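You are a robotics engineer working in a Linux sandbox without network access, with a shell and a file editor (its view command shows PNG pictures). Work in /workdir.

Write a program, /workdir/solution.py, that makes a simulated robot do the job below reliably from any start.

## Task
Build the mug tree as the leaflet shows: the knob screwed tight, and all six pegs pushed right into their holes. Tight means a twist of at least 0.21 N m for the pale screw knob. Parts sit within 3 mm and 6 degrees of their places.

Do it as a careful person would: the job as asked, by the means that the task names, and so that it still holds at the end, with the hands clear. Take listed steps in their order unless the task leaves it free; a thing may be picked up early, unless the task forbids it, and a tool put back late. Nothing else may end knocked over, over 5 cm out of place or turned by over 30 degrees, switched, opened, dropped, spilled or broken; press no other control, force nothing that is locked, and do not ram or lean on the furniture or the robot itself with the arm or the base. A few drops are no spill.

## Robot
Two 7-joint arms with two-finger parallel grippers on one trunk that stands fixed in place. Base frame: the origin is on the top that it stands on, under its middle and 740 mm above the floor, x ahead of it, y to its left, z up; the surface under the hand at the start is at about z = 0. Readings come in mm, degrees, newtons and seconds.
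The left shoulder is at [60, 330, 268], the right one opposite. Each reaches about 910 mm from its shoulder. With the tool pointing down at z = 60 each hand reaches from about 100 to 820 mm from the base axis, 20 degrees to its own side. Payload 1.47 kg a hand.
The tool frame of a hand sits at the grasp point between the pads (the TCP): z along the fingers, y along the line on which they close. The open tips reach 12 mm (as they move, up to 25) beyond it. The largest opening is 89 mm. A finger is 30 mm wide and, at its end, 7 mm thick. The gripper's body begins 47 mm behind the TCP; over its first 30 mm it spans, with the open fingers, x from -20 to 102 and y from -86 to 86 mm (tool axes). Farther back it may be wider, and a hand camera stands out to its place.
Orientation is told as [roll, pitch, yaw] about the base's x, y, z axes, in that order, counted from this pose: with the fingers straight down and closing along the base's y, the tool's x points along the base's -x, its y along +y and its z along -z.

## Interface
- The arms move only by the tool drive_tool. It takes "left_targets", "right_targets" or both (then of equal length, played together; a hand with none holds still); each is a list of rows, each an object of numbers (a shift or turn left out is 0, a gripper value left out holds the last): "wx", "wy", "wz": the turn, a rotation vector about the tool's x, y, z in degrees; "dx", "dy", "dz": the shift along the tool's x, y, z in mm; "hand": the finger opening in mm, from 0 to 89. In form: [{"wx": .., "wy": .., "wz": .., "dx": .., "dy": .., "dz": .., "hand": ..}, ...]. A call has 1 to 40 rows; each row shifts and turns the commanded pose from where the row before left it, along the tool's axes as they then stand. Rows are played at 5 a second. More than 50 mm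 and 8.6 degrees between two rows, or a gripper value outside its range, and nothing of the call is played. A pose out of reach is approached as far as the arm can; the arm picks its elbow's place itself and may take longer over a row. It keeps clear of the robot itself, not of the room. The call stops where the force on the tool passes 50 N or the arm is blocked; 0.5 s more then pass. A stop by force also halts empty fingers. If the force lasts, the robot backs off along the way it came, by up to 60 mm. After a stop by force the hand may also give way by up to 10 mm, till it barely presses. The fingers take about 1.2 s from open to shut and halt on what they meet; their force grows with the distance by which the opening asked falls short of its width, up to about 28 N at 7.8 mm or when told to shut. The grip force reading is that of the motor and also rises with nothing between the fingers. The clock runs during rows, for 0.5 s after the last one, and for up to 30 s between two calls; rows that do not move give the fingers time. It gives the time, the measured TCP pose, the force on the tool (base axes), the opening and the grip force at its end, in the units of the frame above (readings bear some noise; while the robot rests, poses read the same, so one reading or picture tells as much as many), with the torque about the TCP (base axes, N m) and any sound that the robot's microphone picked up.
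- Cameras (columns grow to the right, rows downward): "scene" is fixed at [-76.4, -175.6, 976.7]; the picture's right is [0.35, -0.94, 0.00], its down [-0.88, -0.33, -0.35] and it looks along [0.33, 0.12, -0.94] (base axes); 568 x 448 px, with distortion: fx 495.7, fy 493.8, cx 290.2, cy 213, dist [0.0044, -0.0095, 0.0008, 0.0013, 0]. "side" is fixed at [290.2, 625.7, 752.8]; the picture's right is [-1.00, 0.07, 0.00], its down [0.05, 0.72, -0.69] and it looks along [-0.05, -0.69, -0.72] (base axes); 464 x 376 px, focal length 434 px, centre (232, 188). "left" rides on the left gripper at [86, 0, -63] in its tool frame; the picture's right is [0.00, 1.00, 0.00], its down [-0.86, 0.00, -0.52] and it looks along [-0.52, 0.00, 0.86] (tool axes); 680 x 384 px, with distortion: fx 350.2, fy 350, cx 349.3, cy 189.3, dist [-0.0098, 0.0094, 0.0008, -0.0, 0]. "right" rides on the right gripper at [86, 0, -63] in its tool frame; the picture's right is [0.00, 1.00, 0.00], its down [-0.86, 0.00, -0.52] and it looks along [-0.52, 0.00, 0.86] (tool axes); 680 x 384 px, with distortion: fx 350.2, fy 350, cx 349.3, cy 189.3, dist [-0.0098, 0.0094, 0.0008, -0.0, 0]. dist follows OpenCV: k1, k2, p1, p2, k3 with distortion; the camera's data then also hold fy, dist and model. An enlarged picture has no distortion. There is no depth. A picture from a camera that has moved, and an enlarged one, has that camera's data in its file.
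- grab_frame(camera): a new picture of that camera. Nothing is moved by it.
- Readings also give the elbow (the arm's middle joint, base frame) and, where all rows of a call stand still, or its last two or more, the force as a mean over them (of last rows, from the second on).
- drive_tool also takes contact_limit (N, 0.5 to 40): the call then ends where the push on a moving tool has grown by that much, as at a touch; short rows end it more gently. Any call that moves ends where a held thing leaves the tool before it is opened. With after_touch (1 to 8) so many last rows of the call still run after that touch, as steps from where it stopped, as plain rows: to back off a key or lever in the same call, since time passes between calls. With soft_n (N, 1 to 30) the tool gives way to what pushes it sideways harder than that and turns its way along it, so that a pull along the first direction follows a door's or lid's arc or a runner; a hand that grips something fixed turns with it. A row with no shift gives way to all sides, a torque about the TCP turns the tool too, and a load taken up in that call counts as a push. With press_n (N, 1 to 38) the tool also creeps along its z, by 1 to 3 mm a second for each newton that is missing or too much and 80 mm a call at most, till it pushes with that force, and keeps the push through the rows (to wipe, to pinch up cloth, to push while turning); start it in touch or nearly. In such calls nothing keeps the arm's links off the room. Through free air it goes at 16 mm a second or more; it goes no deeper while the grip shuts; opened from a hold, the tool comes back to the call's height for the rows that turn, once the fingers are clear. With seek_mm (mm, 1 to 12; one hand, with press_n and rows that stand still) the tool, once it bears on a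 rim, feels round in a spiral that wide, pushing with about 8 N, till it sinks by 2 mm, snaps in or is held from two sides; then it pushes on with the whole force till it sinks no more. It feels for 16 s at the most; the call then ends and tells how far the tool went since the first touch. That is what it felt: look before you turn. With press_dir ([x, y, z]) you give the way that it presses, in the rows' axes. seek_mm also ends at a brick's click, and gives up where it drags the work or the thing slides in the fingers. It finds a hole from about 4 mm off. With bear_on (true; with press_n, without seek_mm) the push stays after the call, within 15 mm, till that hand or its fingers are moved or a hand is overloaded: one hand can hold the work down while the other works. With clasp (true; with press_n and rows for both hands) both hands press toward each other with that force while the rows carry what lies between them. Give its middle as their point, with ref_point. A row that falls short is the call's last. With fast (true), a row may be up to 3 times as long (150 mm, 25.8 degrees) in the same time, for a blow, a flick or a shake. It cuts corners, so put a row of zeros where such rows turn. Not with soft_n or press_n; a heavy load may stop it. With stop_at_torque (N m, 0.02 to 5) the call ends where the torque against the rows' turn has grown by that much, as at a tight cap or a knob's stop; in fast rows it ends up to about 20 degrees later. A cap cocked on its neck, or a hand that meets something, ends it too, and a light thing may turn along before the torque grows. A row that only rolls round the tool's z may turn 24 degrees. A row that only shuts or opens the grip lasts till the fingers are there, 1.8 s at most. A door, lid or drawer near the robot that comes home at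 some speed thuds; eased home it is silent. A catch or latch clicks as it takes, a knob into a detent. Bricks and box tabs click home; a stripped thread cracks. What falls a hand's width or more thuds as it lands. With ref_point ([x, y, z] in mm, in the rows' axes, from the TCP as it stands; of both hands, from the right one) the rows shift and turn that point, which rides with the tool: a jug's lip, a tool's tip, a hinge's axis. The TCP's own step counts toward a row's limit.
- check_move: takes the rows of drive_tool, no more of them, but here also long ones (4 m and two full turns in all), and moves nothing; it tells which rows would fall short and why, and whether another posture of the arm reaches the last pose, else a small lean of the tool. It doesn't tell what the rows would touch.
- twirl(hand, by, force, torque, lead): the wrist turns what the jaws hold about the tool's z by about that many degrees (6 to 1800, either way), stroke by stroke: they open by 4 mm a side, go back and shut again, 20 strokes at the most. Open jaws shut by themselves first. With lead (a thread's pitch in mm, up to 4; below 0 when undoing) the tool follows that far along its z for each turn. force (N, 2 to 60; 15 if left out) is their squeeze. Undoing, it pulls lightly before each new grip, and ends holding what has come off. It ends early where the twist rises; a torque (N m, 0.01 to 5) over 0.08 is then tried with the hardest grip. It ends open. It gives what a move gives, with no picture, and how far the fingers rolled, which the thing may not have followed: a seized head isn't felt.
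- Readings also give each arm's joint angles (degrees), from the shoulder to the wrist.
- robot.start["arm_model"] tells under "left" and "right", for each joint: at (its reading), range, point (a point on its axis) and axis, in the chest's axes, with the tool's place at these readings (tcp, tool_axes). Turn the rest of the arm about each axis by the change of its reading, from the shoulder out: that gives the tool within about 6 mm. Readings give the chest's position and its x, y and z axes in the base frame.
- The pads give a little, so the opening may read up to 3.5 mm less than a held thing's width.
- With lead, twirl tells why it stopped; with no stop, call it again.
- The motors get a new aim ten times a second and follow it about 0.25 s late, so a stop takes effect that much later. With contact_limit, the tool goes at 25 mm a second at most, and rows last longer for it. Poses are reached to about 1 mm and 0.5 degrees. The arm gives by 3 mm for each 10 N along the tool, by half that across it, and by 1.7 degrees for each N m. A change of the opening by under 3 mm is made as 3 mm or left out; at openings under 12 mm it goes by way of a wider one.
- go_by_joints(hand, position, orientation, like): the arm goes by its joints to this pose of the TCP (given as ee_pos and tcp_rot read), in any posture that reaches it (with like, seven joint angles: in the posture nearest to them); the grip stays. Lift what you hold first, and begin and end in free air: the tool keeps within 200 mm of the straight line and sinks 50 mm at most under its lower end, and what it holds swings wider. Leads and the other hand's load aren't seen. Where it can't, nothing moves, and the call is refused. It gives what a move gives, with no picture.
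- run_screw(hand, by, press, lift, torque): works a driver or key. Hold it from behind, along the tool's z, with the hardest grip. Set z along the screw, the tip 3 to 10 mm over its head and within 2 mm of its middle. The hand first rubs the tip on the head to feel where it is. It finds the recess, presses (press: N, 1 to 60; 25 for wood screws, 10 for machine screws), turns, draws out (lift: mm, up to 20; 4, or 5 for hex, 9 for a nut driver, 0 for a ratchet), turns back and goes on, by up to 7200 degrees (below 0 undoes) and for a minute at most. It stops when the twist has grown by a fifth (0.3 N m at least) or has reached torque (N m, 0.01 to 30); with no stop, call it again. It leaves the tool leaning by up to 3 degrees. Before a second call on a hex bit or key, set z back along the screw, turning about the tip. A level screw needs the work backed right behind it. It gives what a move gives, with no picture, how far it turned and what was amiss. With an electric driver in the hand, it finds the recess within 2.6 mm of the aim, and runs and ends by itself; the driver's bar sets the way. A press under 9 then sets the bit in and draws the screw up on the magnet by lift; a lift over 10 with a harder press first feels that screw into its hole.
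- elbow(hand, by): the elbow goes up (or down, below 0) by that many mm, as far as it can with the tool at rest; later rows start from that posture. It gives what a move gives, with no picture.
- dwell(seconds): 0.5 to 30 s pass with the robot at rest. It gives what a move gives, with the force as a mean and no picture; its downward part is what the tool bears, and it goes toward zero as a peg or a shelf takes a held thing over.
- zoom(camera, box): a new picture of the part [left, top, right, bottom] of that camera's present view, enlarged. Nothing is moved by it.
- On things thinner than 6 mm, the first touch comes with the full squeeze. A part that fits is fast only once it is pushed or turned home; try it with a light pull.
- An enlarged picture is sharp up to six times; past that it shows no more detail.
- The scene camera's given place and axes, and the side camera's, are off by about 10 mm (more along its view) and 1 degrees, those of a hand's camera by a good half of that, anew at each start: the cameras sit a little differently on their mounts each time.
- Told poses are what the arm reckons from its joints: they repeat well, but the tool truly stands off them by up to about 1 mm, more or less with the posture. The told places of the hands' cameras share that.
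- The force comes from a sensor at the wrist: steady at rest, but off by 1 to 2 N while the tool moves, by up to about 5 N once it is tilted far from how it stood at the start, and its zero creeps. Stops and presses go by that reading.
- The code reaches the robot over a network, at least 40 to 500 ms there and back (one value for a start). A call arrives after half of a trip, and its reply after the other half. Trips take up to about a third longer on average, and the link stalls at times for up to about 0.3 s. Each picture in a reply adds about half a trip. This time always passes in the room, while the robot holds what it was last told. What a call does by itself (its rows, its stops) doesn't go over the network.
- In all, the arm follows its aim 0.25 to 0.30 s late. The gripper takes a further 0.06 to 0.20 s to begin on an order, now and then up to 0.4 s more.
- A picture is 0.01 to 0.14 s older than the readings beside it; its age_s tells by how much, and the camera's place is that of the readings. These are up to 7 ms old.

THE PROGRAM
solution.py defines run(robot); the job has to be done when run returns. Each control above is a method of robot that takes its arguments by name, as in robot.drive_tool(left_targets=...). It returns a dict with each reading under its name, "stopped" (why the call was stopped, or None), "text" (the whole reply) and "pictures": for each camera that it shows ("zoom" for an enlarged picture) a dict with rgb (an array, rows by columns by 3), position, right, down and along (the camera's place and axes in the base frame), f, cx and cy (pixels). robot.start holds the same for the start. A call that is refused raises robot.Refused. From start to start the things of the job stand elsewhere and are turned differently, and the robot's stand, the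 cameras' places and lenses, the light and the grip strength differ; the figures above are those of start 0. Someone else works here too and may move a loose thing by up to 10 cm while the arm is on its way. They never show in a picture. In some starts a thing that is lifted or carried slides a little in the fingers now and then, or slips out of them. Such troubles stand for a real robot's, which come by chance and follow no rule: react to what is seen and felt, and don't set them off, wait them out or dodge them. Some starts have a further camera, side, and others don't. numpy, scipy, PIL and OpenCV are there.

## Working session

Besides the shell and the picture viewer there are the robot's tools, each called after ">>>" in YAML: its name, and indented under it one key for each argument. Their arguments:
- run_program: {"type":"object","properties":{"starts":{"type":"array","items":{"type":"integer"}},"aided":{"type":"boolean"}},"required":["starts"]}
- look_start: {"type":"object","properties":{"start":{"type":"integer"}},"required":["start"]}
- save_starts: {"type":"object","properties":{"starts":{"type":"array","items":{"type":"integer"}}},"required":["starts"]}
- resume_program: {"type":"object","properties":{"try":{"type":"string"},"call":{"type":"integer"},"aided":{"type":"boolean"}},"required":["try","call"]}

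Start 0 reads:
clock: 0.0
left_ee_pos: [383.5, 82.1, 333.4]
left_tcp_rot: [0.0, -0.1, 0.1]
left_contact_force: [0.0, 0.0, 0.0]
left_ft_torque: [0.0, 0.0, 0.0]
left_opening: 88.8
left_gripper_force: 0.0
left_joint angles: [42.1, -13.9, -4.0, 114.1, -1.0, 79.7, -141.5]
left_elbow: [48.0, 346.0, 565.1]
right_ee_pos: [373.1, -273.6, 309.6]
right_tcp_rot: [0.1, -0.1, 0.0]
right_contact_force: [0.0, 0.0, 0.0]
right_ft_torque: [0.0, 0.0, 0.0]
right_opening: 88.8
right_gripper_force: 0.0
right_joint angles: [71.1, -47.6, -41.3, 130.6, -29.2, 88.9, -139.0]
right_elbow: [31.0, -521.1, 495.0]
chest position: [0.1, -0.0, 268.0]
chest axes: [[1.0, 0.0004, 0.0], [-0.0004, 1.0, 0.0], [0.0, 0.0, 1.0]]
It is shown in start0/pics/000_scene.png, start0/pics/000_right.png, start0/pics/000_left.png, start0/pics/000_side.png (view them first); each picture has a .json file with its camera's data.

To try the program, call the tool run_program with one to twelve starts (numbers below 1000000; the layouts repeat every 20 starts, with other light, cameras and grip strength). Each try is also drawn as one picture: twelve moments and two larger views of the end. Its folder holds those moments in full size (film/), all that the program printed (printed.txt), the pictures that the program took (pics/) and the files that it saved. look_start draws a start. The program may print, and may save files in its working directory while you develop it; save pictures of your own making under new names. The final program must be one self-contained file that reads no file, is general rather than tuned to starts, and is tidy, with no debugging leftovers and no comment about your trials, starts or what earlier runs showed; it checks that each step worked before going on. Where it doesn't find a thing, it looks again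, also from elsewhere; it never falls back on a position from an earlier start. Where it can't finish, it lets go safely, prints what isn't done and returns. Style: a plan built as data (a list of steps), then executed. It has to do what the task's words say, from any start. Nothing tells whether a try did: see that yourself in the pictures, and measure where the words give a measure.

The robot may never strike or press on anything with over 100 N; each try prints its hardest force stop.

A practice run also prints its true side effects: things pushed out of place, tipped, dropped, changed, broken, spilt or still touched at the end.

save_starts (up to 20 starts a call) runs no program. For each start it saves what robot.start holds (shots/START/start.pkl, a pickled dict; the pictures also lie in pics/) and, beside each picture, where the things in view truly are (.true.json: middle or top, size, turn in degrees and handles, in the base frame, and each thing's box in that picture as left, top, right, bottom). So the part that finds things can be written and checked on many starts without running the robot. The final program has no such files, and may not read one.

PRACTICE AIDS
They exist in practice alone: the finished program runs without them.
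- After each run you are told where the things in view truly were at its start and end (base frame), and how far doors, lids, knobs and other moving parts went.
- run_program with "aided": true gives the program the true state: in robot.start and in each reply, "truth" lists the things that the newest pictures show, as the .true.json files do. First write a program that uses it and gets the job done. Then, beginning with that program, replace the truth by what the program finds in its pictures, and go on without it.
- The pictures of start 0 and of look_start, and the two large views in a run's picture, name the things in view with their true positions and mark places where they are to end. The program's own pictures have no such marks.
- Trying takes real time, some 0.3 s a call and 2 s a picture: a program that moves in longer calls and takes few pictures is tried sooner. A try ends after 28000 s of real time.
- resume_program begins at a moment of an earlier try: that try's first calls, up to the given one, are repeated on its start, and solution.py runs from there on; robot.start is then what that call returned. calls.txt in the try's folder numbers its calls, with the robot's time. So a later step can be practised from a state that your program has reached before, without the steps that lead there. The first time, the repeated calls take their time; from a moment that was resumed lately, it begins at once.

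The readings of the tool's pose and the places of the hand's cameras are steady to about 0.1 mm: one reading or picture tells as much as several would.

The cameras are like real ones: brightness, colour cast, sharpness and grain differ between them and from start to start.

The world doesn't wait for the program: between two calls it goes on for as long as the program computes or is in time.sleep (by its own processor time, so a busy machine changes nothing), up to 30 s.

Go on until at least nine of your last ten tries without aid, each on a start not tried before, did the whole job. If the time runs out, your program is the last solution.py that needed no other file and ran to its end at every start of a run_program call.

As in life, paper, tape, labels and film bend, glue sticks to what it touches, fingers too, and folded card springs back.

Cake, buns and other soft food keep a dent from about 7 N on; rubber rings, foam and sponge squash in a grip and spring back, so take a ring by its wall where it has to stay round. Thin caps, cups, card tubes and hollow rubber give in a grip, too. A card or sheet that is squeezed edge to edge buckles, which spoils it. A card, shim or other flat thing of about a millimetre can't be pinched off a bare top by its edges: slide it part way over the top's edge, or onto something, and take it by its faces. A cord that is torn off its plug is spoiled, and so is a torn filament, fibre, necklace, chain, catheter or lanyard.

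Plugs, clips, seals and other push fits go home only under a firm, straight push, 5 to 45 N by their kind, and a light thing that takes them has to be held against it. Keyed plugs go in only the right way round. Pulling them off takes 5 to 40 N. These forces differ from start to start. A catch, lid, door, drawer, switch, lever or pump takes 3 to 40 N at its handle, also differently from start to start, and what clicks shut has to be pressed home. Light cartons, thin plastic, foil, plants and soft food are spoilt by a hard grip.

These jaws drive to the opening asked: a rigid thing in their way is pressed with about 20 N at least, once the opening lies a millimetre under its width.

```bash
cd /workdir; ls -laR . | head -50; nproc; free -g; python3 -c "import cv2, numpy, scipy; print(cv2.__version__, numpy.__version__, scipy.__version__)"; for f in start0/pics/*.json; do echo $f; cat $f; echo; done
```

```text
.:
total 16
drwxr-xr-x  4 agent agent 4096 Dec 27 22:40 .
drwxr-xr-x 22 root  root  4096 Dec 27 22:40 ..
drwxr-xr-x  2 agent agent 4096 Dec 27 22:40 pics
drwxr-xr-x  3 agent agent 4096 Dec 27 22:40 start0

./pics:
total 8
drwxr-xr-x 2 agent agent 4096 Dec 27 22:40 .
drwxr-xr-x 4 agent agent 4096 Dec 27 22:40 ..

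./start0:
total 12
drwxr-xr-x 3 agent agent 4096 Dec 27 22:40 .
drwxr-xr-x 4 agent agent 4096 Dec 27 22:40 ..
drwxr-xr-x 2 agent agent 4096 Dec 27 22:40 pics

./start0/pics:
total 1308
drwxr-xr-x 2 agent agent   4096 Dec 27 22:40 .
drwxr-xr-x 3 agent agent   4096 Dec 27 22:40 ..
-rw-r--r-- 1 agent agent    267 Jan  1  1970 000_left.json
-rw-r--r-- 1 agent agent 319508 Jan  1  1970 000_left.png
-rw-r--r-- 1 agent agent    269 Jan  1  1970 000_right.json
-rw-r--r-- 1 agent agent 341846 Jan  1  1970 000_right.png
-rw-r--r-- 1 agent agent    274 Jan  1  1970 000_scene.json
-rw-r--r-- 1 agent agent 344356 Jan  1  1970 000_scene.png
-rw-r--r-- 1 agent agent    194 Jan  1  1970 000_side.json
-rw-r--r-- 1 agent agent 296317 Jan  1  1970 000_side.png
2
               total        used        free      shared  buff/cache   available
Mem:               3           0           3           0           0           3
Swap:              0           0           0
4.12.0 2.3.5 1.16.1
start0/pics/000_left.json
{"position": [296.6, 81.9, 396.8], "right": [-0.0021, 1.0, -0.0001], "down": [0.8552, 0.0019, 0.5183], "along": [0.5183, 0.001, -0.8552], "f": 350.2, "cx": 349.3, "cy": 189.3, "fy": 350.0, "dist": [-0.0098, 0.0094, 0.0008, -0.0, 0], "model": "radial", "age_s": 0.023}
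start0/pics/000_right.json
{"position": [286.8, -273.7, 371.8], "right": [0.0001, 1.0, 0.0006], "down": [0.8552, -0.0004, 0.5183], "along": [0.5183, 0.0004, -0.8552], "f": 350.2, "cx": 349.3, "cy": 189.3, "fy": 350.0, "dist": [-0.0098, 0.0094, 0.0008, -0.0, 0], "model": "radial", "age_s": 0.017}
start0/pics/000_scene.json
{"position": [-76.4, -175.6, 976.7], "right": [0.3472, -0.9378, 0.0], "down": [-0.8796, -0.3256, -0.3469], "along": [0.3253, 0.1204, -0.9379], "f": 495.7, "cx": 290.2, "cy": 213.0, "fy": 493.8, "dist": [0.0044, -0.0095, 0.0008, 0.0013, 0], "model": "radial", "age_s": 0.045}
start0/pics/000_side.json
{"position": [290.2, 625.7, 752.8], "right": [-0.9976, 0.0699, 0.0], "down": [0.0505, 0.7208, -0.6913], "along": [-0.0483, -0.6896, -0.7226], "f": 434.2, "cx": 232.0, "cy": 188.0, "age_s": 0.06}
```

View /workdir/start0/pics/000_scene.png

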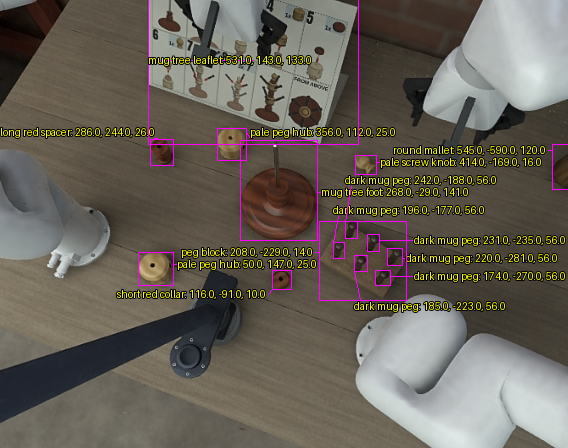

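View /workdir/start0/pics/000_right.png

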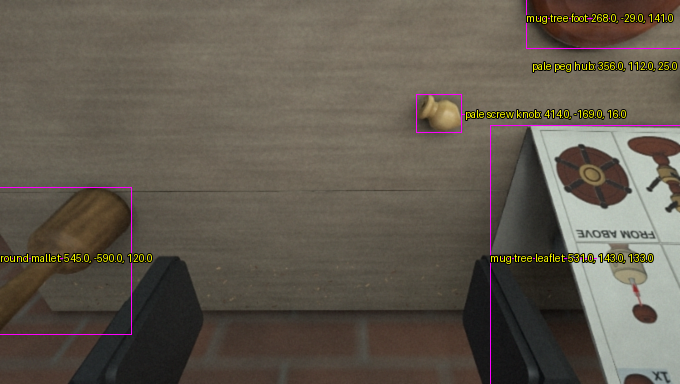

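View /workdir/start0/pics/000_left.png

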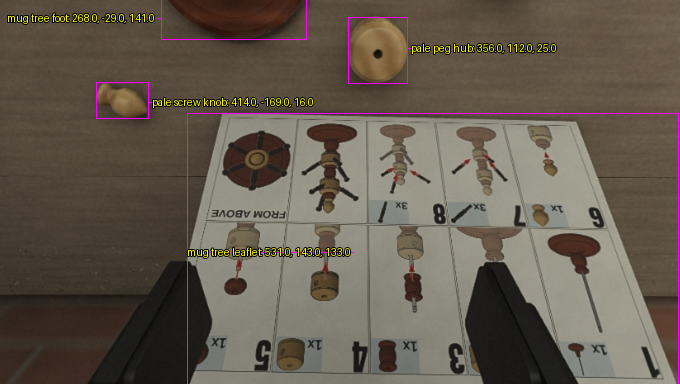

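View /workdir/start0/pics/000_side.png

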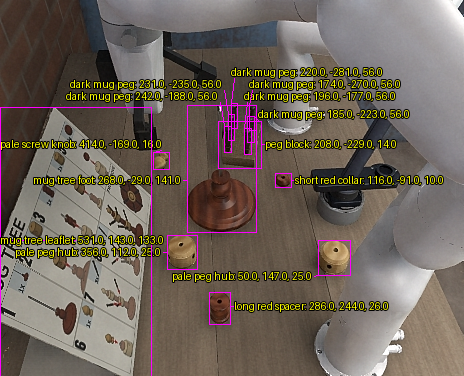

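>>> save_starts:
  starts: [0,1,2,3,4,5,6,7,8,9,10,11,12,13,14,15,16,17,18,19]

```text
shots/0: start.pkl, pics/000_scene.true.json, pics/000_right.true.json, pics/000_left.true.json, pics/000_side.true.json
shots/1: start.pkl, pics/000_scene.true.json, pics/000_right.true.json, pics/000_left.true.json, pics/000_side.true.json
shots/2: start.pkl, pics/000_scene.true.json, pics/000_right.true.json, pics/000_left.true.json, pics/000_side.true.json
shots/3: start.pkl, pics/000_scene.true.json, pics/000_right.true.json, pics/000_left.true.json, pics/000_side.true.json
shots/4: start.pkl, pics/000_scene.true.json, pics/000_right.true.json, pics/000_left.true.json, pics/000_side.true.json
shots/5: start.pkl, pics/000_scene.true.json, pics/000_right.true.json, pics/000_left.true.json, pics/000_side.true.json
shots/6: start.pkl, pics/000_scene.true.json, pics/000_right.true.json, pics/000_left.true.json, pics/000_side.true.json
shots/7: start.pkl, pics/000_scene.true.json, pics/000_right.true.json, pics/000_left.true.json, pics/000_side.true.json
shots/8: start.pkl, pics/000_scene.true.json, pics/000_right.true.json, pics/000_left.true.json, pics/000_side.true.json
shots/9: start.pkl, pics/000_scene.true.json, pics/000_right.true.json, pics/000_left.true.json, pics/000_side.true.json
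shots/10: start.pkl, pics/000_scene.true.json, pics/000_right.true.json, pics/000_left.true.json, pics/000_side.true.json
shots/11: start.pkl, pics/000_scene.true.json, pics/000_right.true.json, pics/000_left.true.json, pics/000_side.true.json
shots/12: start.pkl, pics/000_scene.true.json, pics/000_right.true.json, pics/000_left.true.json, pics/000_side.true.json
shots/13: start.pkl, pics/000_scene.true.json, pics/000_right.true.json, pics/000_left.true.json, pics/000_side.true.json
shots/14: start.pkl, pics/000_scene.true.json, pics/000_right.true.json, pics/000_left.true.json, pics/000_side.true.json
shots/15: start.pkl, pics/000_scene.true.json, pics/000_right.true.json, pics/000_left.true.json, pics/000_side.true.json
shots/16: start.pkl, pics/000_scene.true.json, pics/000_right.true.json, pics/000_left.true.json, pics/000_side.true.json
shots/17: start.pkl, pics/000_scene.true.json, pics/000_right.true.json, pics/000_left.true.json, pics/000_side.true.json
shots/18: start.pkl, pics/000_scene.true.json, pics/000_right.true.json, pics/000_left.true.json, pics/000_side.true.json
shots/19: start.pkl, pics/000_scene.true.json, pics/000_right.true.json, pics/000_left.true.json, pics/000_side.true.json
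```

```bash
cd /workdir; ls shots/0 shots/0/pics; cat shots/0/pics/000_scene.true.json; echo; python3 -c "
import pickle
s=pickle.load(open('shots/0/start.pkl','rb'))
for k,v in s.items():
    if k=='pictures':
        for c,p in v.items(): print(c,{kk:(vv.shape if hasattr(vv,'shape') else vv) for kk,vv in p.items()})
    else: print(k,repr(v))
"
```

```text
shots/0:
pics
start.pkl

shots/0/pics:
000_left.json
000_left.png
000_left.true.json
000_right.json
000_right.png
000_right.true.json
000_scene.json
000_scene.png
000_scene.true.json
000_side.json
000_side.png
000_side.true.json
{"time_s": 0.0, "things": [{"name": "mug tree foot", "centre": [268.0, -29.0, 141.0], "size": [160.0, 160.0, 281.0], "yaw": -87.0, "tilt": 0, "foot_top_z": [0.0, 281.0], "box": [240, 140, 317, 240]}, {"name": "pale peg hub", "centre": [356.0, 112.0, 25.0], "size": [58.0, 58.0, 50.0], "yaw": -93.0, "tilt": 0, "foot_top_z": [0.0, 50.0], "box": [217, 128, 246, 160]}, {"name": "dark mug peg", "centre": [196.0, -177.0, 56.0], "size": [17.0, 17.0, 95.0], "yaw": 77.0, "tilt": 0, "foot_top_z": [8.0, 103.0], "box": [333, 242, 344, 258]}, {"name": "dark mug peg", "centre": [185.0, -223.0, 56.0], "size": [17.0, 17.0, 95.0], "yaw": 77.0, "tilt": 0, "foot_top_z": [8.0, 103.0], "box": [354, 255, 367, 271]}, {"name": "dark mug peg", "centre": [174.0, -270.0, 56.0], "size": [17.0, 17.0, 95.0], "yaw": 77.0, "tilt": 0, "foot_top_z": [8.0, 103.0], "box": [375, 270, 390, 285]}, {"name": "pale peg hub", "centre": [50.0, 147.0, 25.0], "size": [58.0, 58.0, 50.0], "yaw": -61.0, "tilt": 0, "foot_top_z": [0.0, 50.0], "box": [138, 252, 173, 285]}, {"name": "dark mug peg", "centre": [242.0, -188.0, 56.0], "size": [17.0, 17.0, 95.0], "yaw": 77.0, "tilt": 0, "foot_top_z": [8.0, 103.0], "box": [345, 221, 357, 238]}, {"name":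 "dark mug peg", "centre": [231.0, -235.0, 56.0], "size": [17.0, 17.0, 95.0], "yaw": 77.0, "tilt": 0, "foot_top_z": [8.0, 103.0], "box": [367, 234, 379, 251]}, {"name": "dark mug peg", "centre": [220.0, -281.0, 56.0], "size": [17.0, 17.0, 95.0], "yaw": 77.0, "tilt": 0, "foot_top_z": [8.0, 103.0], "box": [387, 248, 402, 265]}, {"name": "long red spacer", "centre": [286.0, 244.0, 26.0], "size": [36.0, 36.0, 52.0], "yaw": -155.0, "tilt": 0, "foot_top_z": [0.0, 52.0], "box": [150, 139, 173, 165]}, {"name": "short red collar", "centre": [116.0, -91.0, 10.0], "size": [36.0, 36.0, 20.0], "yaw": -6.0, "tilt": 0, "foot_top_z": [0.0, 20.0], "box": [272, 270, 291, 289]}, {"name": "pale screw knob", "centre": [414.0, -169.0, 16.0], "size": [31.0, 31.0, 48.0], "yaw": -115.0, "tilt": 90, "foot_top_z": [0.0, 31.0], "box": [355, 155, 376, 174]}, {"name": "mug tree leaflet", "centre": [531.0, 143.0, 133.0], "size": [420.0, 193.0, 265.0], "yaw": -91.0, "tilt": 0, "foot_top_z": [0.0, 265.0], "box": [148, -23, 358, 144]}, {"name": "peg block", "centre": [208.0, -229.0, 14.0], "size": [144.0, 92.0, 28.0], "yaw": -103.0, "tilt": 0, "foot_top_z": [0.0, 28.0], "box": [319, 221, 406, 300]}, {"name": "round mallet", "centre": [545.0, -590.0, 120.0], "size": [74.0, 74.0, 240.0], "yaw": 90.0, "tilt": 0, "foot_top_z": [0.0, 240.0], "box": [552, 144, 593, 189]}]}
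stopped None
text 'clock: 0.0\nleft_ee_pos: [383.5, 82.1, 333.4]\nleft_tcp_rot: [0.0, -0.1, 0.1]\nleft_contact_force: [0.0, 0.0, 0.0]\nleft_ft_torque: [0.0, 0.0, 0.0]\nleft_opening: 88.8\nleft_gripper_force: 0.0\nleft_joint angles: [42.1, -13.9, -4.0, 114.1, -1.0, 79.7, -141.5]\nleft_elbow: [48.0, 346.0, 565.1]\nright_ee_pos: [373.1, -273.6, 309.6]\nright_tcp_rot: [0.1, -0.1, 0.0]\nright_contact_force: [0.0, 0.0, 0.0]\nright_ft_torque: [0.0, 0.0, 0.0]\nright_opening: 88.8\nright_gripper_force: 0.0\nright_joint angles: [71.1, -47.6, -41.3, 130.6, -29.2, 88.9, -139.0]\nright_elbow: [31.0, -521.1, 495.0]\nchest position: [0.1, -0.0, 268.0]\nchest axes: [[1.0, 0.0004, 0.0], [-0.0004, 1.0, 0.0], [0.0, 0.0, 1.0]]'
clock 0.0
left_ee_pos [383.5, 82.1, 333.4]
left_tcp_rot [0.0, -0.1, 0.1]
left_contact_force [0.0, 0.0, 0.0]
left_ft_torque [0.0, 0.0, 0.0]
left_opening 88.8
left_gripper_force 0.0
left_joint angles [42.1, -13.9, -4.0, 114.1, -1.0, 79.7, -141.5]
left_elbow [48.0, 346.0, 565.1]
right_ee_pos [373.1, -273.6, 309.6]
right_tcp_rot [0.1, -0.1, 0.0]
right_contact_force [0.0, 0.0, 0.0]
right_ft_torque [0.0, 0.0, 0.0]
right_opening 88.8
right_gripper_force 0.0
right_joint angles [71.1, -47.6, -41.3, 130.6, -29.2, 88.9, -139.0]
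right_elbow [31.0, -521.1, 495.0]
chest position [0.1, -0.0, 268.0]
chest axes [[1.0, 0.0004, 0.0], [-0.0004, 1.0, 0.0], [0.0, 0.0, 1.0]]
scene {'position': (3,), 'right': (3,), 'down': (3,), 'along': (3,), 'f': 495.7, 'cx': 290.2, 'cy': 213.0, 'fy': 493.8, 'dist': (5,), 'model': 'radial', 'age_s': 0.045, 'rgb': (448, 568, 3)}
right {'position': (3,), 'right': (3,), 'down': (3,), 'along': (3,), 'f': 350.2, 'cx': 349.3, 'cy': 189.3, 'fy': 350.0, 'dist': (5,), 'model': 'radial', 'age_s': 0.017, 'rgb': (384, 680, 3)}
left {'position': (3,), 'right': (3,), 'down': (3,), 'along': (3,), 'f': 350.2, 'cx': 349.3, 'cy': 189.3, 'fy': 350.0, 'dist': (5,), 'model': 'radial', 'age_s': 0.023, 'rgb': (384, 680, 3)}
side {'position': (3,), 'right': (3,), 'down': (3,), 'along': (3,), 'f': 434.2, 'cx': 232.0, 'cy': 188.0, 'age_s': 0.06, 'rgb': (376, 464, 3)}
arm_model {'left': {'at': [42.09, -13.91, -3.98, 114.15, -1.05, 79.69, -141.47], 'range': [[-175.0, 175.0], [-116.0, 118.0], [-175.0, 175.0], [-3.0, 181.0], [-175.0, 175.0], [-95.0, 178.0], [-175.0, 175.0]], 'point': [[60.0, 330.0, 0.0], [60.0, 330.0, 0.0], [7.7, 377.2, 284.4], [47.9, 345.9, 297.0], [323.7, 129.0, 312.2], [323.7, 129.0, 312.2], [383.3, 81.8, 215.3]], 'axis': [[0.0, 0.0, -1.0], [0.6703, 0.7421, 0.0], [0.1784, -0.1612, -0.9707], [0.6186, 0.7855, -0.0167], [-0.7712, 0.6112, 0.1782], [0.6213, 0.7836, 0.0013], [-0.0014, -0.0005, 1.0]], 'slides': [False, False, False, False, False, False, False], 'tcp': [383.6, 81.9, 65.5], 'tool_axes': [[-1.0, -0.002, -0.0014], [-0.002, 1.0, 0.0005], [0.0014, 0.0005, -1.0]]}, 'right': {'at': [71.09, -47.63, -41.32, 130.61, -29.18, 88.9, -138.98], 'range': [[-175.0, 175.0], [-116.0, 118.0], [-175.0, 175.0], [-3.0, 181.0], [-175.0, 175.0], [-95.0, 178.0], [-175.0, 175.0]], 'point': [[60.0, -330.0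, 0.0], [60.0, -330.0, 0.0], [-10.2, -534.8, 197.5], [31.2, -520.9, 226.6], [315.4, -323.9, 288.3], [315.4, -323.9, 288.3], [372.8, -273.9, 191.4]], 'axis': [[0.0, 0.0, 1.0], [-0.946, 0.3241, 0.0], [-0.2394, -0.6989, 0.674], [-0.5663, 0.6644, 0.4878], [0.7545, 0.656, -0.0175], [-0.6561, 0.7546, 0.0004], [0.001, 0.0014, -1.0]], 'slides': [False, False, False, False, False, False, False], 'tcp': [373.0, -273.7, 41.6], 'tool_axes': [[-1.0, 0.0003, -0.001], [0.0003, 1.0, 0.0014], [0.001, 0.0014, -1.0]]}}
```

```bash
cd /workdir; mkdir -p dev; cat > dev/summ.py <<'E'
import pickle, json, glob
for s in range(20):
    st=pickle.load(open(f'shots/{s}/start.pkl','rb'))
    T={}
    for f in glob.glob(f'shots/{s}/pics/*.true.json'):
        for t in json.load(open(f))['things']:
            T[(t['name'],tuple(t['centre']))]=t
    print('==',s,list(st['pictures']),st['left_ee_pos'],st['right_ee_pos'],st['left_tcp_rot'],st['right_tcp_rot'],st['chest position'], st['pictures']['scene']['position'],st['pictures']['scene']['rgb'].shape,st['pictures']['left']['rgb'].shape,st['pictures']['left']['f'])
    for k in sorted(T):
        t=T[k]
        if t['name']=='dark mug peg' and 'seen' in T: continue
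        if t['name']=='dark mug peg': T2=1
        print('   ',t['name'],t['centre'],t['size'],t['yaw'],t['tilt'],t['foot_top_z'],{a:b for a,b in t.items() if a not in('name','centre','size','yaw','tilt','foot_top_z','box')} or '')
E
python3 dev/summ.py > dev/summ.txt; grep -v "dark mug peg" dev/summ.txt | cut -c1-220
```

```text
== 0 ['scene', 'right', 'left', 'side'] [383.5, 82.1, 333.4] [373.1, -273.6, 309.6] [0.0, -0.1, 0.1] [0.1, -0.1, 0.0] [0.1, -0.0, 268.0] [ -76.4 -175.6  976.7] (448, 568, 3) (384, 680, 3) 350.2
    long red spacer [286.0, 244.0, 26.0] [36.0, 36.0, 52.0] -155.0 0 [0.0, 52.0] 
    mug tree foot [268.0, -29.0, 141.0] [160.0, 160.0, 281.0] -87.0 0 [0.0, 281.0] 
    mug tree leaflet [531.0, 143.0, 133.0] [420.0, 193.0, 265.0] -91.0 0 [0.0, 265.0] 
    pale peg hub [50.0, 147.0, 25.0] [58.0, 58.0, 50.0] -61.0 0 [0.0, 50.0] 
    pale peg hub [356.0, 112.0, 25.0] [58.0, 58.0, 50.0] -93.0 0 [0.0, 50.0] 
    pale screw knob [414.0, -169.0, 16.0] [31.0, 31.0, 48.0] -115.0 90 [0.0, 31.0] 
    peg block [208.0, -229.0, 14.0] [144.0, 92.0, 28.0] -103.0 0 [0.0, 28.0] 
    round mallet [545.0, -590.0, 120.0] [74.0, 74.0, 240.0] 90.0 0 [0.0, 240.0] 
    short red collar [116.0, -91.0, 10.0] [36.0, 36.0, 20.0] -6.0 0 [0.0, 20.0] 
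== 1 ['scene', 'right', 'left', 'side'] [379.4, 96.7, 302.3] [384.9, -256.9, 305.8] [0.0, 0.0, 0.0] [0.0, -0.1, 0.1] [-0.0, -0.2, 268.1] [609.4  29.6 984.8] (448, 568, 3) (384, 680, 3) 350.2
    long red spacer [450.0, 296.0, 26.0] [36.0, 36.0, 52.0] -23.0 0 [0.0, 52.0] 
    mug tree foot [354.0, -30.0, 141.0] [160.0, 160.0, 281.0] 1.0 0 [0.0, 281.0] 
    mug tree leaflet [659.0, 162.0, 133.0] [420.0, 193.0, 265.0] -82.0 0 [0.0, 265.0] 
    pale peg hub [143.0, 4.0, 25.0] [58.0, 58.0, 50.0] 130.0 0 [0.0, 50.0] 
    pale peg hub [390.0, 203.0, 25.0] [58.0, 58.0, 50.0] -22.0 0 [0.0, 50.0] 
    pale screw knob [402.0, -168.0, 24.0] [31.0, 31.0, 48.0] 110.0 0 [0.0, 48.0] 
    peg block [395.0, -301.0, 14.0] [144.0, 92.0, 28.0] -127.0 0 [0.0, 28.0] 
    short red collar [322.0, 92.0, 10.0] [36.0, 36.0, 20.0] -135.0 0 [0.0, 20.0] 
== 2 ['scene', 'right', 'left', 'side'] [382.3, 85.2, 353.0] [422.1, -188.9, 271.1] [0.0, 0.0, 0.0] [-0.1, 0.1, -0.1] [0.2, -0.0, 268.0] [  25.7 -192.5 1014.1] (448, 568, 3) (384, 680, 3) 350.2
    long red spacer [239.0, 224.0, 26.0] [36.0, 36.0, 52.0] 171.0 0 [0.0, 52.0] 
    mug tree foot [176.0, 29.0, 141.0] [160.0, 160.0, 281.0] -25.0 0 [0.0, 281.0] 
    mug tree leaflet [540.0, 342.0, 133.0] [420.0, 193.0, 265.0] -74.0 0 [0.0, 265.0] 
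    pale peg hub [227.0, 305.0, 25.0] [58.0, 58.0, 50.0] -142.0 0 [0.0, 50.0] 
    pale peg hub [317.0, 204.0, 25.0] [58.0, 58.0, 50.0] -143.0 0 [0.0, 50.0] 
    pale screw knob [454.0, -6.0, 24.0] [31.0, 31.0, 48.0] 111.0 0 [0.0, 48.0] 
    peg block [357.0, -225.0, 14.0] [144.0, 92.0, 28.0] -79.0 0 [0.0, 28.0] 
    round mallet [645.0, -490.0, 120.0] [74.0, 74.0, 240.0] 90.0 0 [0.0, 240.0] 
    short red collar [428.0, 68.0, 10.0] [36.0, 36.0, 20.0] -94.0 0 [0.0, 20.0] 
== 3 ['scene', 'right', 'left', 'side'] [379.1, 98.3, 291.8] [309.6, -643.5, 278.6] [0.0, 0.0, 0.0] [0.0, 0.0, 0.0] [-0.1, 0.0, 268.0] [ -36.3 -161.4 1173.9] (448, 568, 3) (384, 680, 3) 350.2
    long red spacer [225.0, 214.0, 26.0] [36.0, 36.0, 52.0] -94.0 0 [0.0, 52.0] 
    mug tree foot [314.0, -1.0, 141.0] [160.0, 160.0, 281.0] -102.0 0 [0.0, 281.0] 
    mug tree leaflet [541.0, 279.0, 133.0] [420.0, 193.0, 265.0] -91.0 0 [0.0, 265.0] 
    pale peg hub [229.0, -208.0, 25.0] [58.0, 58.0, 50.0] 150.0 0 [0.0, 50.0] 
    pale peg hub [294.0, 298.0, 25.0] [58.0, 58.0, 50.0] -164.0 0 [0.0, 50.0] 
    pale screw knob [504.0, -40.0, 24.0] [31.0, 31.0, 48.0] 78.0 0 [0.0, 48.0] 
    peg block [349.0, -246.0, 14.0] [144.0, 92.0, 28.0] -89.0 0 [0.0, 28.0] 
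    round mallet [595.0, -540.0, 120.0] [74.0, 74.0, 240.0] 90.0 0 [0.0, 240.0] 
    short red collar [172.0, 82.0, 10.0] [36.0, 36.0, 20.0] -119.0 0 [0.0, 20.0] 
== 4 ['scene', 'right', 'left', 'side'] [335.1, 201.9, 344.4] [380.3, -94.2, 360.8] [-0.1, 0.0, 0.1] [0.1, 0.0, -0.1] [0.0, -0.0, 268.0] [  31.   237.4 1089. ] (448, 568, 3) (384, 680, 3) 350.2
    long red spacer [465.0, 9.0, 26.0] [36.0, 36.0, 52.0] 94.0 0 [0.0, 52.0] 
    mug tree foot [228.0, 128.0, 141.0] [160.0, 160.0, 281.0] -91.0 0 [0.0, 281.0] 
    pale peg hub [383.0, 124.0, 25.0] [58.0, 58.0, 50.0] 96.0 0 [0.0, 50.0] 
    pale peg hub [491.0, 200.0, 25.0] [58.0, 58.0, 50.0] 124.0 0 [0.0, 50.0] 
    pale screw knob [364.0, -32.0, 16.0] [31.0, 31.0, 48.0] 96.0 90 [0.0, 31.0] 
    peg block [223.0, -66.0, 14.0] [144.0, 92.0, 28.0] -57.0 0 [0.0, 28.0] 
    short red collar [309.0, 259.0, 10.0] [36.0, 36.0, 20.0] -18.0 0 [0.0, 20.0] 
== 5 ['scene', 'right', 'left', 'side'] [427.9, 174.9, 285.4] [407.7, -218.8, 267.4] [-0.1, 0.0, 0.0] [0.0, 0.0, 0.1] [-0.1, 0.2, 267.9] [  64.7   53.1 1061.5] (448, 568, 3) (384, 680, 3) 350.2
    long red spacer [386.0, 193.0, 26.0] [36.0, 36.0, 52.0] -114.0 0 [0.0, 52.0] 
    mug tree foot [291.0, 52.0, 141.0] [160.0, 160.0, 281.0] -101.0 0 [0.0, 281.0] 
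    mug tree leaflet [638.0, 365.0, 133.0] [420.0, 193.0, 265.0] -83.0 0 [0.0, 265.0] 
    pale peg hub [352.0, 277.0, 25.0] [58.0, 58.0, 50.0] -99.0 0 [0.0, 50.0] 
    pale peg hub [438.0, 333.0, 25.0] [58.0, 58.0, 50.0] 162.0 0 [0.0, 50.0] 
    pale screw knob [451.0, 30.0, 16.0] [31.0, 31.0, 48.0] 142.0 90 [0.0, 31.0] 
    peg block [344.0, -201.0, 14.0] [144.0, 92.0, 28.0] -116.0 0 [0.0, 28.0] 
    round mallet [645.0, -490.0, 120.0] [74.0, 74.0, 240.0] 90.0 0 [0.0, 240.0] 
    short red collar [209.0, 413.0, 10.0] [36.0, 36.0, 20.0] 154.0 0 [0.0, 20.0] 
== 6 ['scene', 'right', 'left', 'side'] [462.4, -20.4, 341.8] [113.2, -726.5, 264.6] [0.0, 0.0, 0.0] [0.1, 0.0, 0.1] [-0.0, 0.2, 267.9] [ 113.2 -388.5 1184.8] (448, 568, 3) (384, 680, 3) 350.2
    long red spacer [403.0, 220.0, 26.0] [36.0, 36.0, 52.0] -107.0 0 [0.0, 52.0] 
    mug tree foot [363.0, -111.0, 141.0] [160.0, 160.0, 281.0] -78.0 0 [0.0, 281.0] 
    mug tree leaflet [629.0, 169.0, 133.0] [420.0, 193.0, 265.0] -78.0 0 [0.0, 265.0] 
    pale peg hub [141.0, -89.0, 25.0] [58.0, 58.0, 50.0] -16.0 0 [0.0, 50.0] 
    pale peg hub [213.0, -194.0, 25.0] [58.0, 58.0, 50.0] -58.0 0 [0.0, 50.0] 
    pale screw knob [380.0, -307.0, 16.0] [31.0, 31.0, 48.0] 97.0 90 [0.0, 31.0] 
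    short red collar [507.0, -204.0, 10.0] [36.0, 36.0, 20.0] 127.0 0 [0.0, 20.0] 
== 7 ['scene', 'right', 'left', 'side'] [417.9, 485.9, 260.2] [433.7, -329.9, 259.7] [0.1, 0.0, 0.0] [0.0, 0.0, 0.0] [0.1, 0.1, 267.9] [ -14.7 -169.2 1479.6] (448, 568, 3) (384, 680, 3) 350.2
    long red spacer [451.0, 220.0, 26.0] [36.0, 36.0, 52.0] -126.0 0 [0.0, 52.0] 
    mug tree foot [334.0, 281.0, 141.0] [160.0, 160.0, 281.0] -89.0 0 [0.0, 281.0] 
    mug tree leaflet [599.0, 540.0, 133.0] [420.0, 193.0, 265.0] -85.0 0 [0.0, 265.0] 
    pale peg hub [176.0, 325.0, 25.0] [58.0, 58.0, 50.0] -7.0 0 [0.0, 50.0] 
    pale peg hub [237.0, 510.0, 25.0] [58.0, 58.0, 50.0] 17.0 0 [0.0, 50.0] 
    pale screw knob [423.0, 158.0, 24.0] [31.0, 31.0, 48.0] 103.0 0 [0.0, 48.0] 
    round mallet [595.0, -240.0, 120.0] [74.0, 74.0, 240.0] 90.0 0 [0.0, 240.0] 
    short red collar [331.0, 473.0, 10.0] [36.0, 36.0, 20.0] 45.0 0 [0.0, 20.0] 
== 8 ['scene', 'right', 'left', 'side'] [419.3, 196.2, 276.8] [361.0, -152.2, 349.4] [0.0, 0.0, 0.0] [0.0, 0.0, 0.1] [-0.1, 0.1, 267.9] [  71.5  126.1 1074.2] (448, 568, 3) (384, 680, 3) 350.2
    long red spacer [448.0, 186.0, 26.0] [36.0, 36.0, 52.0] -88.0 0 [0.0, 52.0] 
    mug tree foot [383.0, 57.0, 141.0] [160.0, 160.0, 281.0] -93.0 0 [0.0, 281.0] 
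    mug tree leaflet [629.0, 404.0, 133.0] [420.0, 193.0, 265.0] -86.0 0 [0.0, 265.0] 
    pale peg hub [187.0, -24.0, 25.0] [58.0, 58.0, 50.0] -44.0 0 [0.0, 50.0] 
    pale peg hub [291.0, 262.0, 25.0] [58.0, 58.0, 50.0] -71.0 0 [0.0, 50.0] 
    pale screw knob [459.0, -79.0, 16.0] [31.0, 31.0, 48.0] 177.0 90 [0.0, 31.0] 
    peg block [329.0, -184.0, 14.0] [144.0, 92.0, 28.0] -126.0 0 [0.0, 28.0] 
    short red collar [367.0, 332.0, 10.0] [36.0, 36.0, 20.0] 8.0 0 [0.0, 20.0] 
== 9 ['scene', 'right', 'left', 'side'] [373.4, 118.0, 353.8] [368.9, -279.0, 357.8] [0.0, 0.0, 0.1] [0.1, 0.0, 0.1] [-0.0, 0.0, 268.0] [ 164.2  125.4 1109.3] (448, 568, 3) (384, 680, 3) 350.2
    long red spacer [292.0, 281.0, 26.0] [36.0, 36.0, 52.0] -11.0 0 [0.0, 52.0] 
    mug tree foot [205.0, -25.0, 141.0] [160.0, 160.0, 281.0] 92.0 0 [0.0, 281.0] 
    mug tree leaflet [618.0, 318.0, 133.0] [420.0, 193.0, 265.0] -72.0 0 [0.0, 265.0] 
    pale peg hub [114.0, 122.0, 25.0] [58.0, 58.0, 50.0] 71.0 0 [0.0, 50.0] 
    pale peg hub [246.0, 149.0, 25.0] [58.0, 58.0, 50.0] 61.0 0 [0.0, 50.0] 
    pale screw knob [429.0, -113.0, 16.0] [31.0, 31.0, 48.0] -90.0 90 [0.0, 31.0] 
    peg block [231.0, -250.0, 14.0] [144.0, 92.0, 28.0] -81.0 0 [0.0, 28.0] 
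    round mallet [595.0, -540.0, 120.0] [74.0, 74.0, 240.0] 90.0 0 [0.0, 240.0] 
    short red collar [387.0, 125.0, 10.0] [36.0, 36.0, 20.0] -13.0 0 [0.0, 20.0] 
== 10 ['scene', 'right', 'left', 'side'] [367.6, 134.8, 309.7] [424.5, -184.4, 312.7] [0.0, 0.0, 0.0] [0.0, -0.1, 0.0] [-0.1, 0.2, 268.0] [ 185.6   53.  1056. ] (448, 568, 3) (384, 680, 3) 350.2
    long red spacer [262.0, 240.0, 26.0] [36.0, 36.0, 52.0] -138.0 0 [0.0, 52.0] 
    mug tree foot [355.0, 28.0, 141.0] [160.0, 160.0, 281.0] -14.0 0 [0.0, 281.0] 
    mug tree leaflet [669.0, 300.0, 133.0] [420.0, 193.0, 265.0] -78.0 0 [0.0, 265.0] 
    pale peg hub [176.0, 153.0, 25.0] [58.0, 58.0, 50.0] -148.0 0 [0.0, 50.0] 
    pale peg hub [257.0, 364.0, 25.0] [58.0, 58.0, 50.0] 30.0 0 [0.0, 50.0] 
    pale screw knob [529.0, 19.0, 16.0] [31.0, 31.0, 48.0] -64.0 90 [0.0, 31.0] 
    peg block [432.0, -199.0, 14.0] [144.0, 92.0, 28.0] -79.0 0 [0.0, 28.0] 
    round mallet [645.0, -490.0, 120.0] [74.0, 74.0, 240.0] 90.0 0 [0.0, 240.0] 
    short red collar [427.0, 260.0, 10.0] [36.0, 36.0, 20.0] -15.0 0 [0.0, 20.0] 
== 11 ['scene', 'right', 'left', 'side'] [548.3, 87.3, 351.9] [368.6, -280.4, 308.6] [0.0, 0.0, 0.1] [-0.1, -0.1, 0.0] [0.1, -0.1, 268.0] [-23.8 -88.8 984.9] (448, 568, 3) (384, 680, 3) 350.2
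    long red spacer [420.0, -75.0, 26.0] [36.0, 36.0, 52.0] -100.0 0 [0.0, 52.0] 
    mug tree foot [194.0, 76.0, 141.0] [160.0, 160.0, 281.0] -174.0 0 [0.0, 281.0] 
    mug tree leaflet [498.0, 240.0, 133.0] [420.0, 193.0, 265.0] -87.0 0 [0.0, 265.0] 
    pale peg hub [262.0, 265.0, 25.0] [58.0, 58.0, 50.0] -18.0 0 [0.0, 50.0] 
    pale peg hub [288.0, 379.0, 25.0] [58.0, 58.0, 50.0] -55.0 0 [0.0, 50.0] 
    pale screw knob [259.0, -96.0, 24.0] [31.0, 31.0, 48.0] 60.0 0 [0.0, 48.0] 
    peg block [232.0, -219.0, 14.0] [144.0, 92.0, 28.0] -119.0 0 [0.0, 28.0] 
    round mallet [545.0, -490.0, 120.0] [74.0, 74.0, 240.0] 90.0 0 [0.0, 240.0] 
    short red collar [-28.0, 241.0, 10.0] [36.0, 36.0, 20.0] -173.0 0 [0.0, 20.0] 
== 12 ['scene', 'right', 'left', 'side'] [390.1, 33.4, 309.5] [363.3, -285.9, 323.7] [0.0, -0.1, 0.0] [0.0, 0.0, 0.1] [-0.0, 0.2, 268.1] [ -25.5  -38.2 1019.2] (448, 568, 3) (384, 680, 3) 350.2
    long red spacer [194.0, 227.0, 26.0] [36.0, 36.0, 52.0] 99.0 0 [0.0, 52.0] 
    mug tree foot [201.0, 0.0, 141.0] [160.0, 160.0, 281.0] 114.0 0 [0.0, 281.0] 
    mug tree leaflet [649.0, 123.0, 133.0] [420.0, 193.0, 265.0] -81.0 0 [0.0, 265.0] 
    pale peg hub [269.0, 179.0, 25.0] [58.0, 58.0, 50.0] 79.0 0 [0.0, 50.0] 
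    pale peg hub [418.0, 62.0, 25.0] [58.0, 58.0, 50.0] 3.0 0 [0.0, 50.0] 
    pale screw knob [359.0, -91.0, 24.0] [31.0, 31.0, 48.0] 80.0 0 [0.0, 48.0] 
    peg block [362.0, -316.0, 14.0] [144.0, 92.0, 28.0] -86.0 0 [0.0, 28.0] 
    short red collar [435.0, -59.0, 10.0] [36.0, 36.0, 20.0] -59.0 0 [0.0, 20.0] 
== 13 ['scene', 'right', 'left', 'side'] [396.1, 338.8, 301.0] [498.9, -31.2, 286.9] [0.1, 0.0, 0.0] [0.0, 0.0, 0.0] [0.1, -0.1, 267.9] [ 349.1  392.  1061. ] (448, 568, 3) (384, 680, 3) 350.2
    long red spacer [563.0, 194.0, 26.0] [36.0, 36.0, 52.0] -14.0 0 [0.0, 52.0] 
    mug tree foot [300.0, 174.0, 141.0] [160.0, 160.0, 281.0] -98.0 0 [0.0, 281.0] 
    mug tree leaflet [782.0, 112.0, 133.0] [420.0, 193.0, 265.0] -123.0 0 [0.0, 265.0] 
    pale peg hub [519.0, 335.0, 25.0] [58.0, 58.0, 50.0] 14.0 0 [0.0, 50.0] 
    pale peg hub [603.0, 269.0, 25.0] [58.0, 58.0, 50.0] 91.0 0 [0.0, 50.0] 
    pale screw knob [405.0, -8.0, 24.0] [31.0, 31.0, 48.0] 71.0 0 [0.0, 48.0] 
    peg block [192.0, -84.0, 14.0] [144.0, 92.0, 28.0] -113.0 0 [0.0, 28.0] 
    short red collar [422.0, 468.0, 10.0] [36.0, 36.0, 20.0] 120.0 0 [0.0, 20.0] 
== 14 ['scene', 'right', 'left', 'side'] [481.5, 341.8, 287.3] [507.5, -68.0, 343.4] [0.0, 0.0, 0.0] [0.0, 0.0, -0.1] [0.0, 0.1, 268.0] [ 320.4  -54.1 1046.9] (448, 568, 3) (384, 680, 3) 350.2
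    long red spacer [382.0, 29.0, 26.0] [36.0, 36.0, 52.0] -58.0 0 [0.0, 52.0] 
    mug tree foot [162.0, 155.0, 141.0] [160.0, 160.0, 281.0] -22.0 0 [0.0, 281.0] 
    mug tree leaflet [686.0, 100.0, 133.0] [420.0, 193.0, 265.0] -138.0 0 [0.0, 265.0] 
    pale peg hub [276.0, 430.0, 25.0] [58.0, 58.0, 50.0] -98.0 0 [0.0, 50.0] 
    pale peg hub [490.0, 260.0, 25.0] [58.0, 58.0, 50.0] -59.0 0 [0.0, 50.0] 
    pale screw knob [340.0, -133.0, 16.0] [31.0, 31.0, 48.0] -4.0 90 [0.0, 31.0] 
    short red collar [342.0, -32.0, 10.0] [36.0, 36.0, 20.0] -23.0 0 [0.0, 20.0] 
== 15 ['scene', 'right', 'left', 'side'] [369.4, 130.8, 304.9] [354.7, -165.9, 334.1] [0.0, 0.0, 0.0] [0.1, 0.0, -0.1] [0.0, -0.1, 268.0] [539.4 185.8 994. ] (448, 568, 3) (384, 680, 3) 350.2
    long red spacer [237.0, 214.0, 26.0] [36.0, 36.0, 52.0] -103.0 0 [0.0, 52.0] 
    mug tree foot [357.0, 8.0, 141.0] [160.0, 160.0, 281.0] -87.0 0 [0.0, 281.0] 
    mug tree leaflet [642.0, 235.0, 133.0] [420.0, 193.0, 265.0] -83.0 0 [0.0, 265.0] 
    pale peg hub [194.0, -1.0, 25.0] [58.0, 58.0, 50.0] -111.0 0 [0.0, 50.0] 
    pale peg hub [408.0, 190.0, 25.0] [58.0, 58.0, 50.0] 50.0 0 [0.0, 50.0] 
    pale screw knob [543.0, -69.0, 24.0] [31.0, 31.0, 48.0] 55.0 0 [0.0, 48.0] 
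    peg block [262.0, -175.0, 14.0] [144.0, 92.0, 28.0] -91.0 0 [0.0, 28.0] 
    short red collar [288.0, 299.0, 10.0] [36.0, 36.0, 20.0] -164.0 0 [0.0, 20.0] 
== 16 ['scene', 'right', 'left', 'side'] [413.8, 206.8, 282.6] [424.7, -183.3, 302.1] [-0.1, -0.1, 0.0] [0.0, -0.1, 0.1] [-0.1, 0.1, 267.9] [ 188.3  155.9 1111. ] (448, 568, 3) (384, 680, 3) 350.2
    long red spacer [212.0, 172.0, 26.0] [36.0, 36.0, 52.0] 20.0 0 [0.0, 52.0] 
    mug tree foot [363.0, 91.0, 141.0] [160.0, 160.0, 281.0] 72.0 0 [0.0, 281.0] 
    mug tree leaflet [648.0, 377.0, 133.0] [420.0, 193.0, 265.0] -86.0 0 [0.0, 265.0] 
    pale peg hub [184.0, 52.0, 25.0] [58.0, 58.0, 50.0] -79.0 0 [0.0, 50.0] 
    pale peg hub [392.0, 324.0, 25.0] [58.0, 58.0, 50.0] -119.0 0 [0.0, 50.0] 
    pale screw knob [443.0, -64.0, 24.0] [31.0, 31.0, 48.0] 70.0 0 [0.0, 48.0] 
    peg block [250.0, -176.0, 14.0] [144.0, 92.0, 28.0] -57.0 0 [0.0, 28.0] 
    round mallet [645.0, -490.0, 120.0] [74.0, 74.0, 240.0] 90.0 0 [0.0, 240.0] 
    short red collar [299.0, 302.0, 10.0] [36.0, 36.0, 20.0] -35.0 0 [0.0, 20.0] 
== 17 ['scene', 'right', 'left', 'side'] [460.2, 47.4, 233.8] [471.5, -361.4, 278.8] [0.0, 0.0, 0.0] [0.0, 0.0, 0.1] [0.0, -0.1, 267.9] [-42.6 -60.1 967.2] (448, 568, 3) (384, 680, 3) 350.2
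    long red spacer [208.0, 263.0, 26.0] [36.0, 36.0, 52.0] -107.0 0 [0.0, 52.0] 
    mug tree foot [284.0, -99.0, 141.0] [160.0, 160.0, 281.0] -4.0 0 [0.0, 281.0] 
    mug tree leaflet [624.0, 137.0, 133.0] [420.0, 193.0, 265.0] -72.0 0 [0.0, 265.0] 
    pale peg hub [195.0, 73.0, 25.0] [58.0, 58.0, 50.0] 178.0 0 [0.0, 50.0] 
    pale peg hub [348.0, 92.0, 25.0] [58.0, 58.0, 50.0] 30.0 0 [0.0, 50.0] 
    pale screw knob [444.0, -148.0, 16.0] [31.0, 31.0, 48.0] 23.0 90 [0.0, 31.0] 
    peg block [393.0, -327.0, 14.0] [144.0, 92.0, 28.0] -85.0 0 [0.0, 28.0] 
    round mallet [645.0, -590.0, 120.0] [74.0, 74.0, 240.0] 90.0 0 [0.0, 240.0] 
    short red collar [267.0, 28.0, 10.0] [36.0, 36.0, 20.0] 163.0 0 [0.0, 20.0] 
== 18 ['scene', 'right', 'left', 'side'] [387.3, 252.9, 355.7] [453.8, -90.5, 266.0] [0.0, -0.1, 0.0] [0.0, 0.0, 0.1] [0.0, 0.1, 268.0] [-92.9  22.9 775.5] (448, 568, 3) (384, 680, 3) 350.2
    long red spacer [116.0, 159.0, 26.0] [36.0, 36.0, 52.0] 138.0 0 [0.0, 52.0] 
    mug tree foot [281.0, 105.0, 141.0] [160.0, 160.0, 281.0] -88.0 0 [0.0, 281.0] 
    mug tree leaflet [555.0, 305.0, 133.0] [420.0, 193.0, 265.0] -84.0 0 [0.0, 265.0] 
    pale peg hub [122.0, 4.0, 25.0] [58.0, 58.0, 50.0] 66.0 0 [0.0, 50.0] 
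    pale peg hub [258.0, 386.0, 25.0] [58.0, 58.0, 50.0] -87.0 0 [0.0, 50.0] 
    pale screw knob [467.0, 32.0, 24.0] [31.0, 31.0, 48.0] 74.0 0 [0.0, 48.0] 
    peg block [297.0, -113.0, 14.0] [144.0, 92.0, 28.0] -93.0 0 [0.0, 28.0] 
    round mallet [595.0, -440.0, 120.0] [74.0, 74.0, 240.0] 90.0 0 [0.0, 240.0] 
    short red collar [361.0, 225.0, 10.0] [36.0, 36.0, 20.0] -178.0 0 [0.0, 20.0] 
== 19 ['scene', 'right', 'left', 'side'] [381.0, 89.6, 330.4] [422.1, -379.4, 316.3] [0.0, 0.0, 0.0] [-0.1, 0.1, -0.3] [-0.1, 0.1, 267.9] [-4.4600e+01 -3.0000e-01  1.4197e+03] (448, 568, 3) (384, 680, 3) 350.2
    long red spacer [176.0, 179.0, 26.0] [36.0, 36.0, 52.0] 165.0 0 [0.0, 52.0] 
    mug tree foot [232.0, -38.0, 141.0] [160.0, 160.0, 281.0] 102.0 0 [0.0, 281.0] 
    mug tree leaflet [645.0, 201.0, 133.0] [420.0, 193.0, 265.0] -82.0 0 [0.0, 265.0] 
    pale peg hub [317.0, 231.0, 25.0] [58.0, 58.0, 50.0] 9.0 0 [0.0, 50.0] 
    pale peg hub [428.0, -4.0, 25.0] [58.0, 58.0, 50.0] -92.0 0 [0.0, 50.0] 
    pale screw knob [402.0, -222.0, 24.0] [31.0, 31.0, 48.0] 122.0 0 [0.0, 48.0] 
    peg block [292.0, -240.0, 14.0] [144.0, 92.0, 28.0] -74.0 0 [0.0, 28.0] 
    round mallet [645.0, -590.0, 120.0] [74.0, 74.0, 240.0] 90.0 0 [0.0, 240.0] 
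    short red collar [428.0, 264.0, 10.0] [36.0, 36.0, 20.0] -48.0 0 [0.0, 20.0] 
```

```bash
cd /workdir; python3 -c "
import cv2,numpy as np
for k in range(2):
  ims=[cv2.resize(cv2.imread(f'shots/{s}/pics/000_scene.png'),(500,400)) for s in range(k*10,k*10+10)]
  for i,im in enumerate(ims): cv2.putText(im,str(k*10+i),(5,25),0,0.9,(0,255,255),2)
  ims+= [np.zeros_like(ims[0])]*2
  cv2.imwrite(f'dev/scenes{k}.png',np.vstack([np.hstack(ims[r*4:r*4+4]) for r in range(3)]))
"
```

```text
(no output)
```

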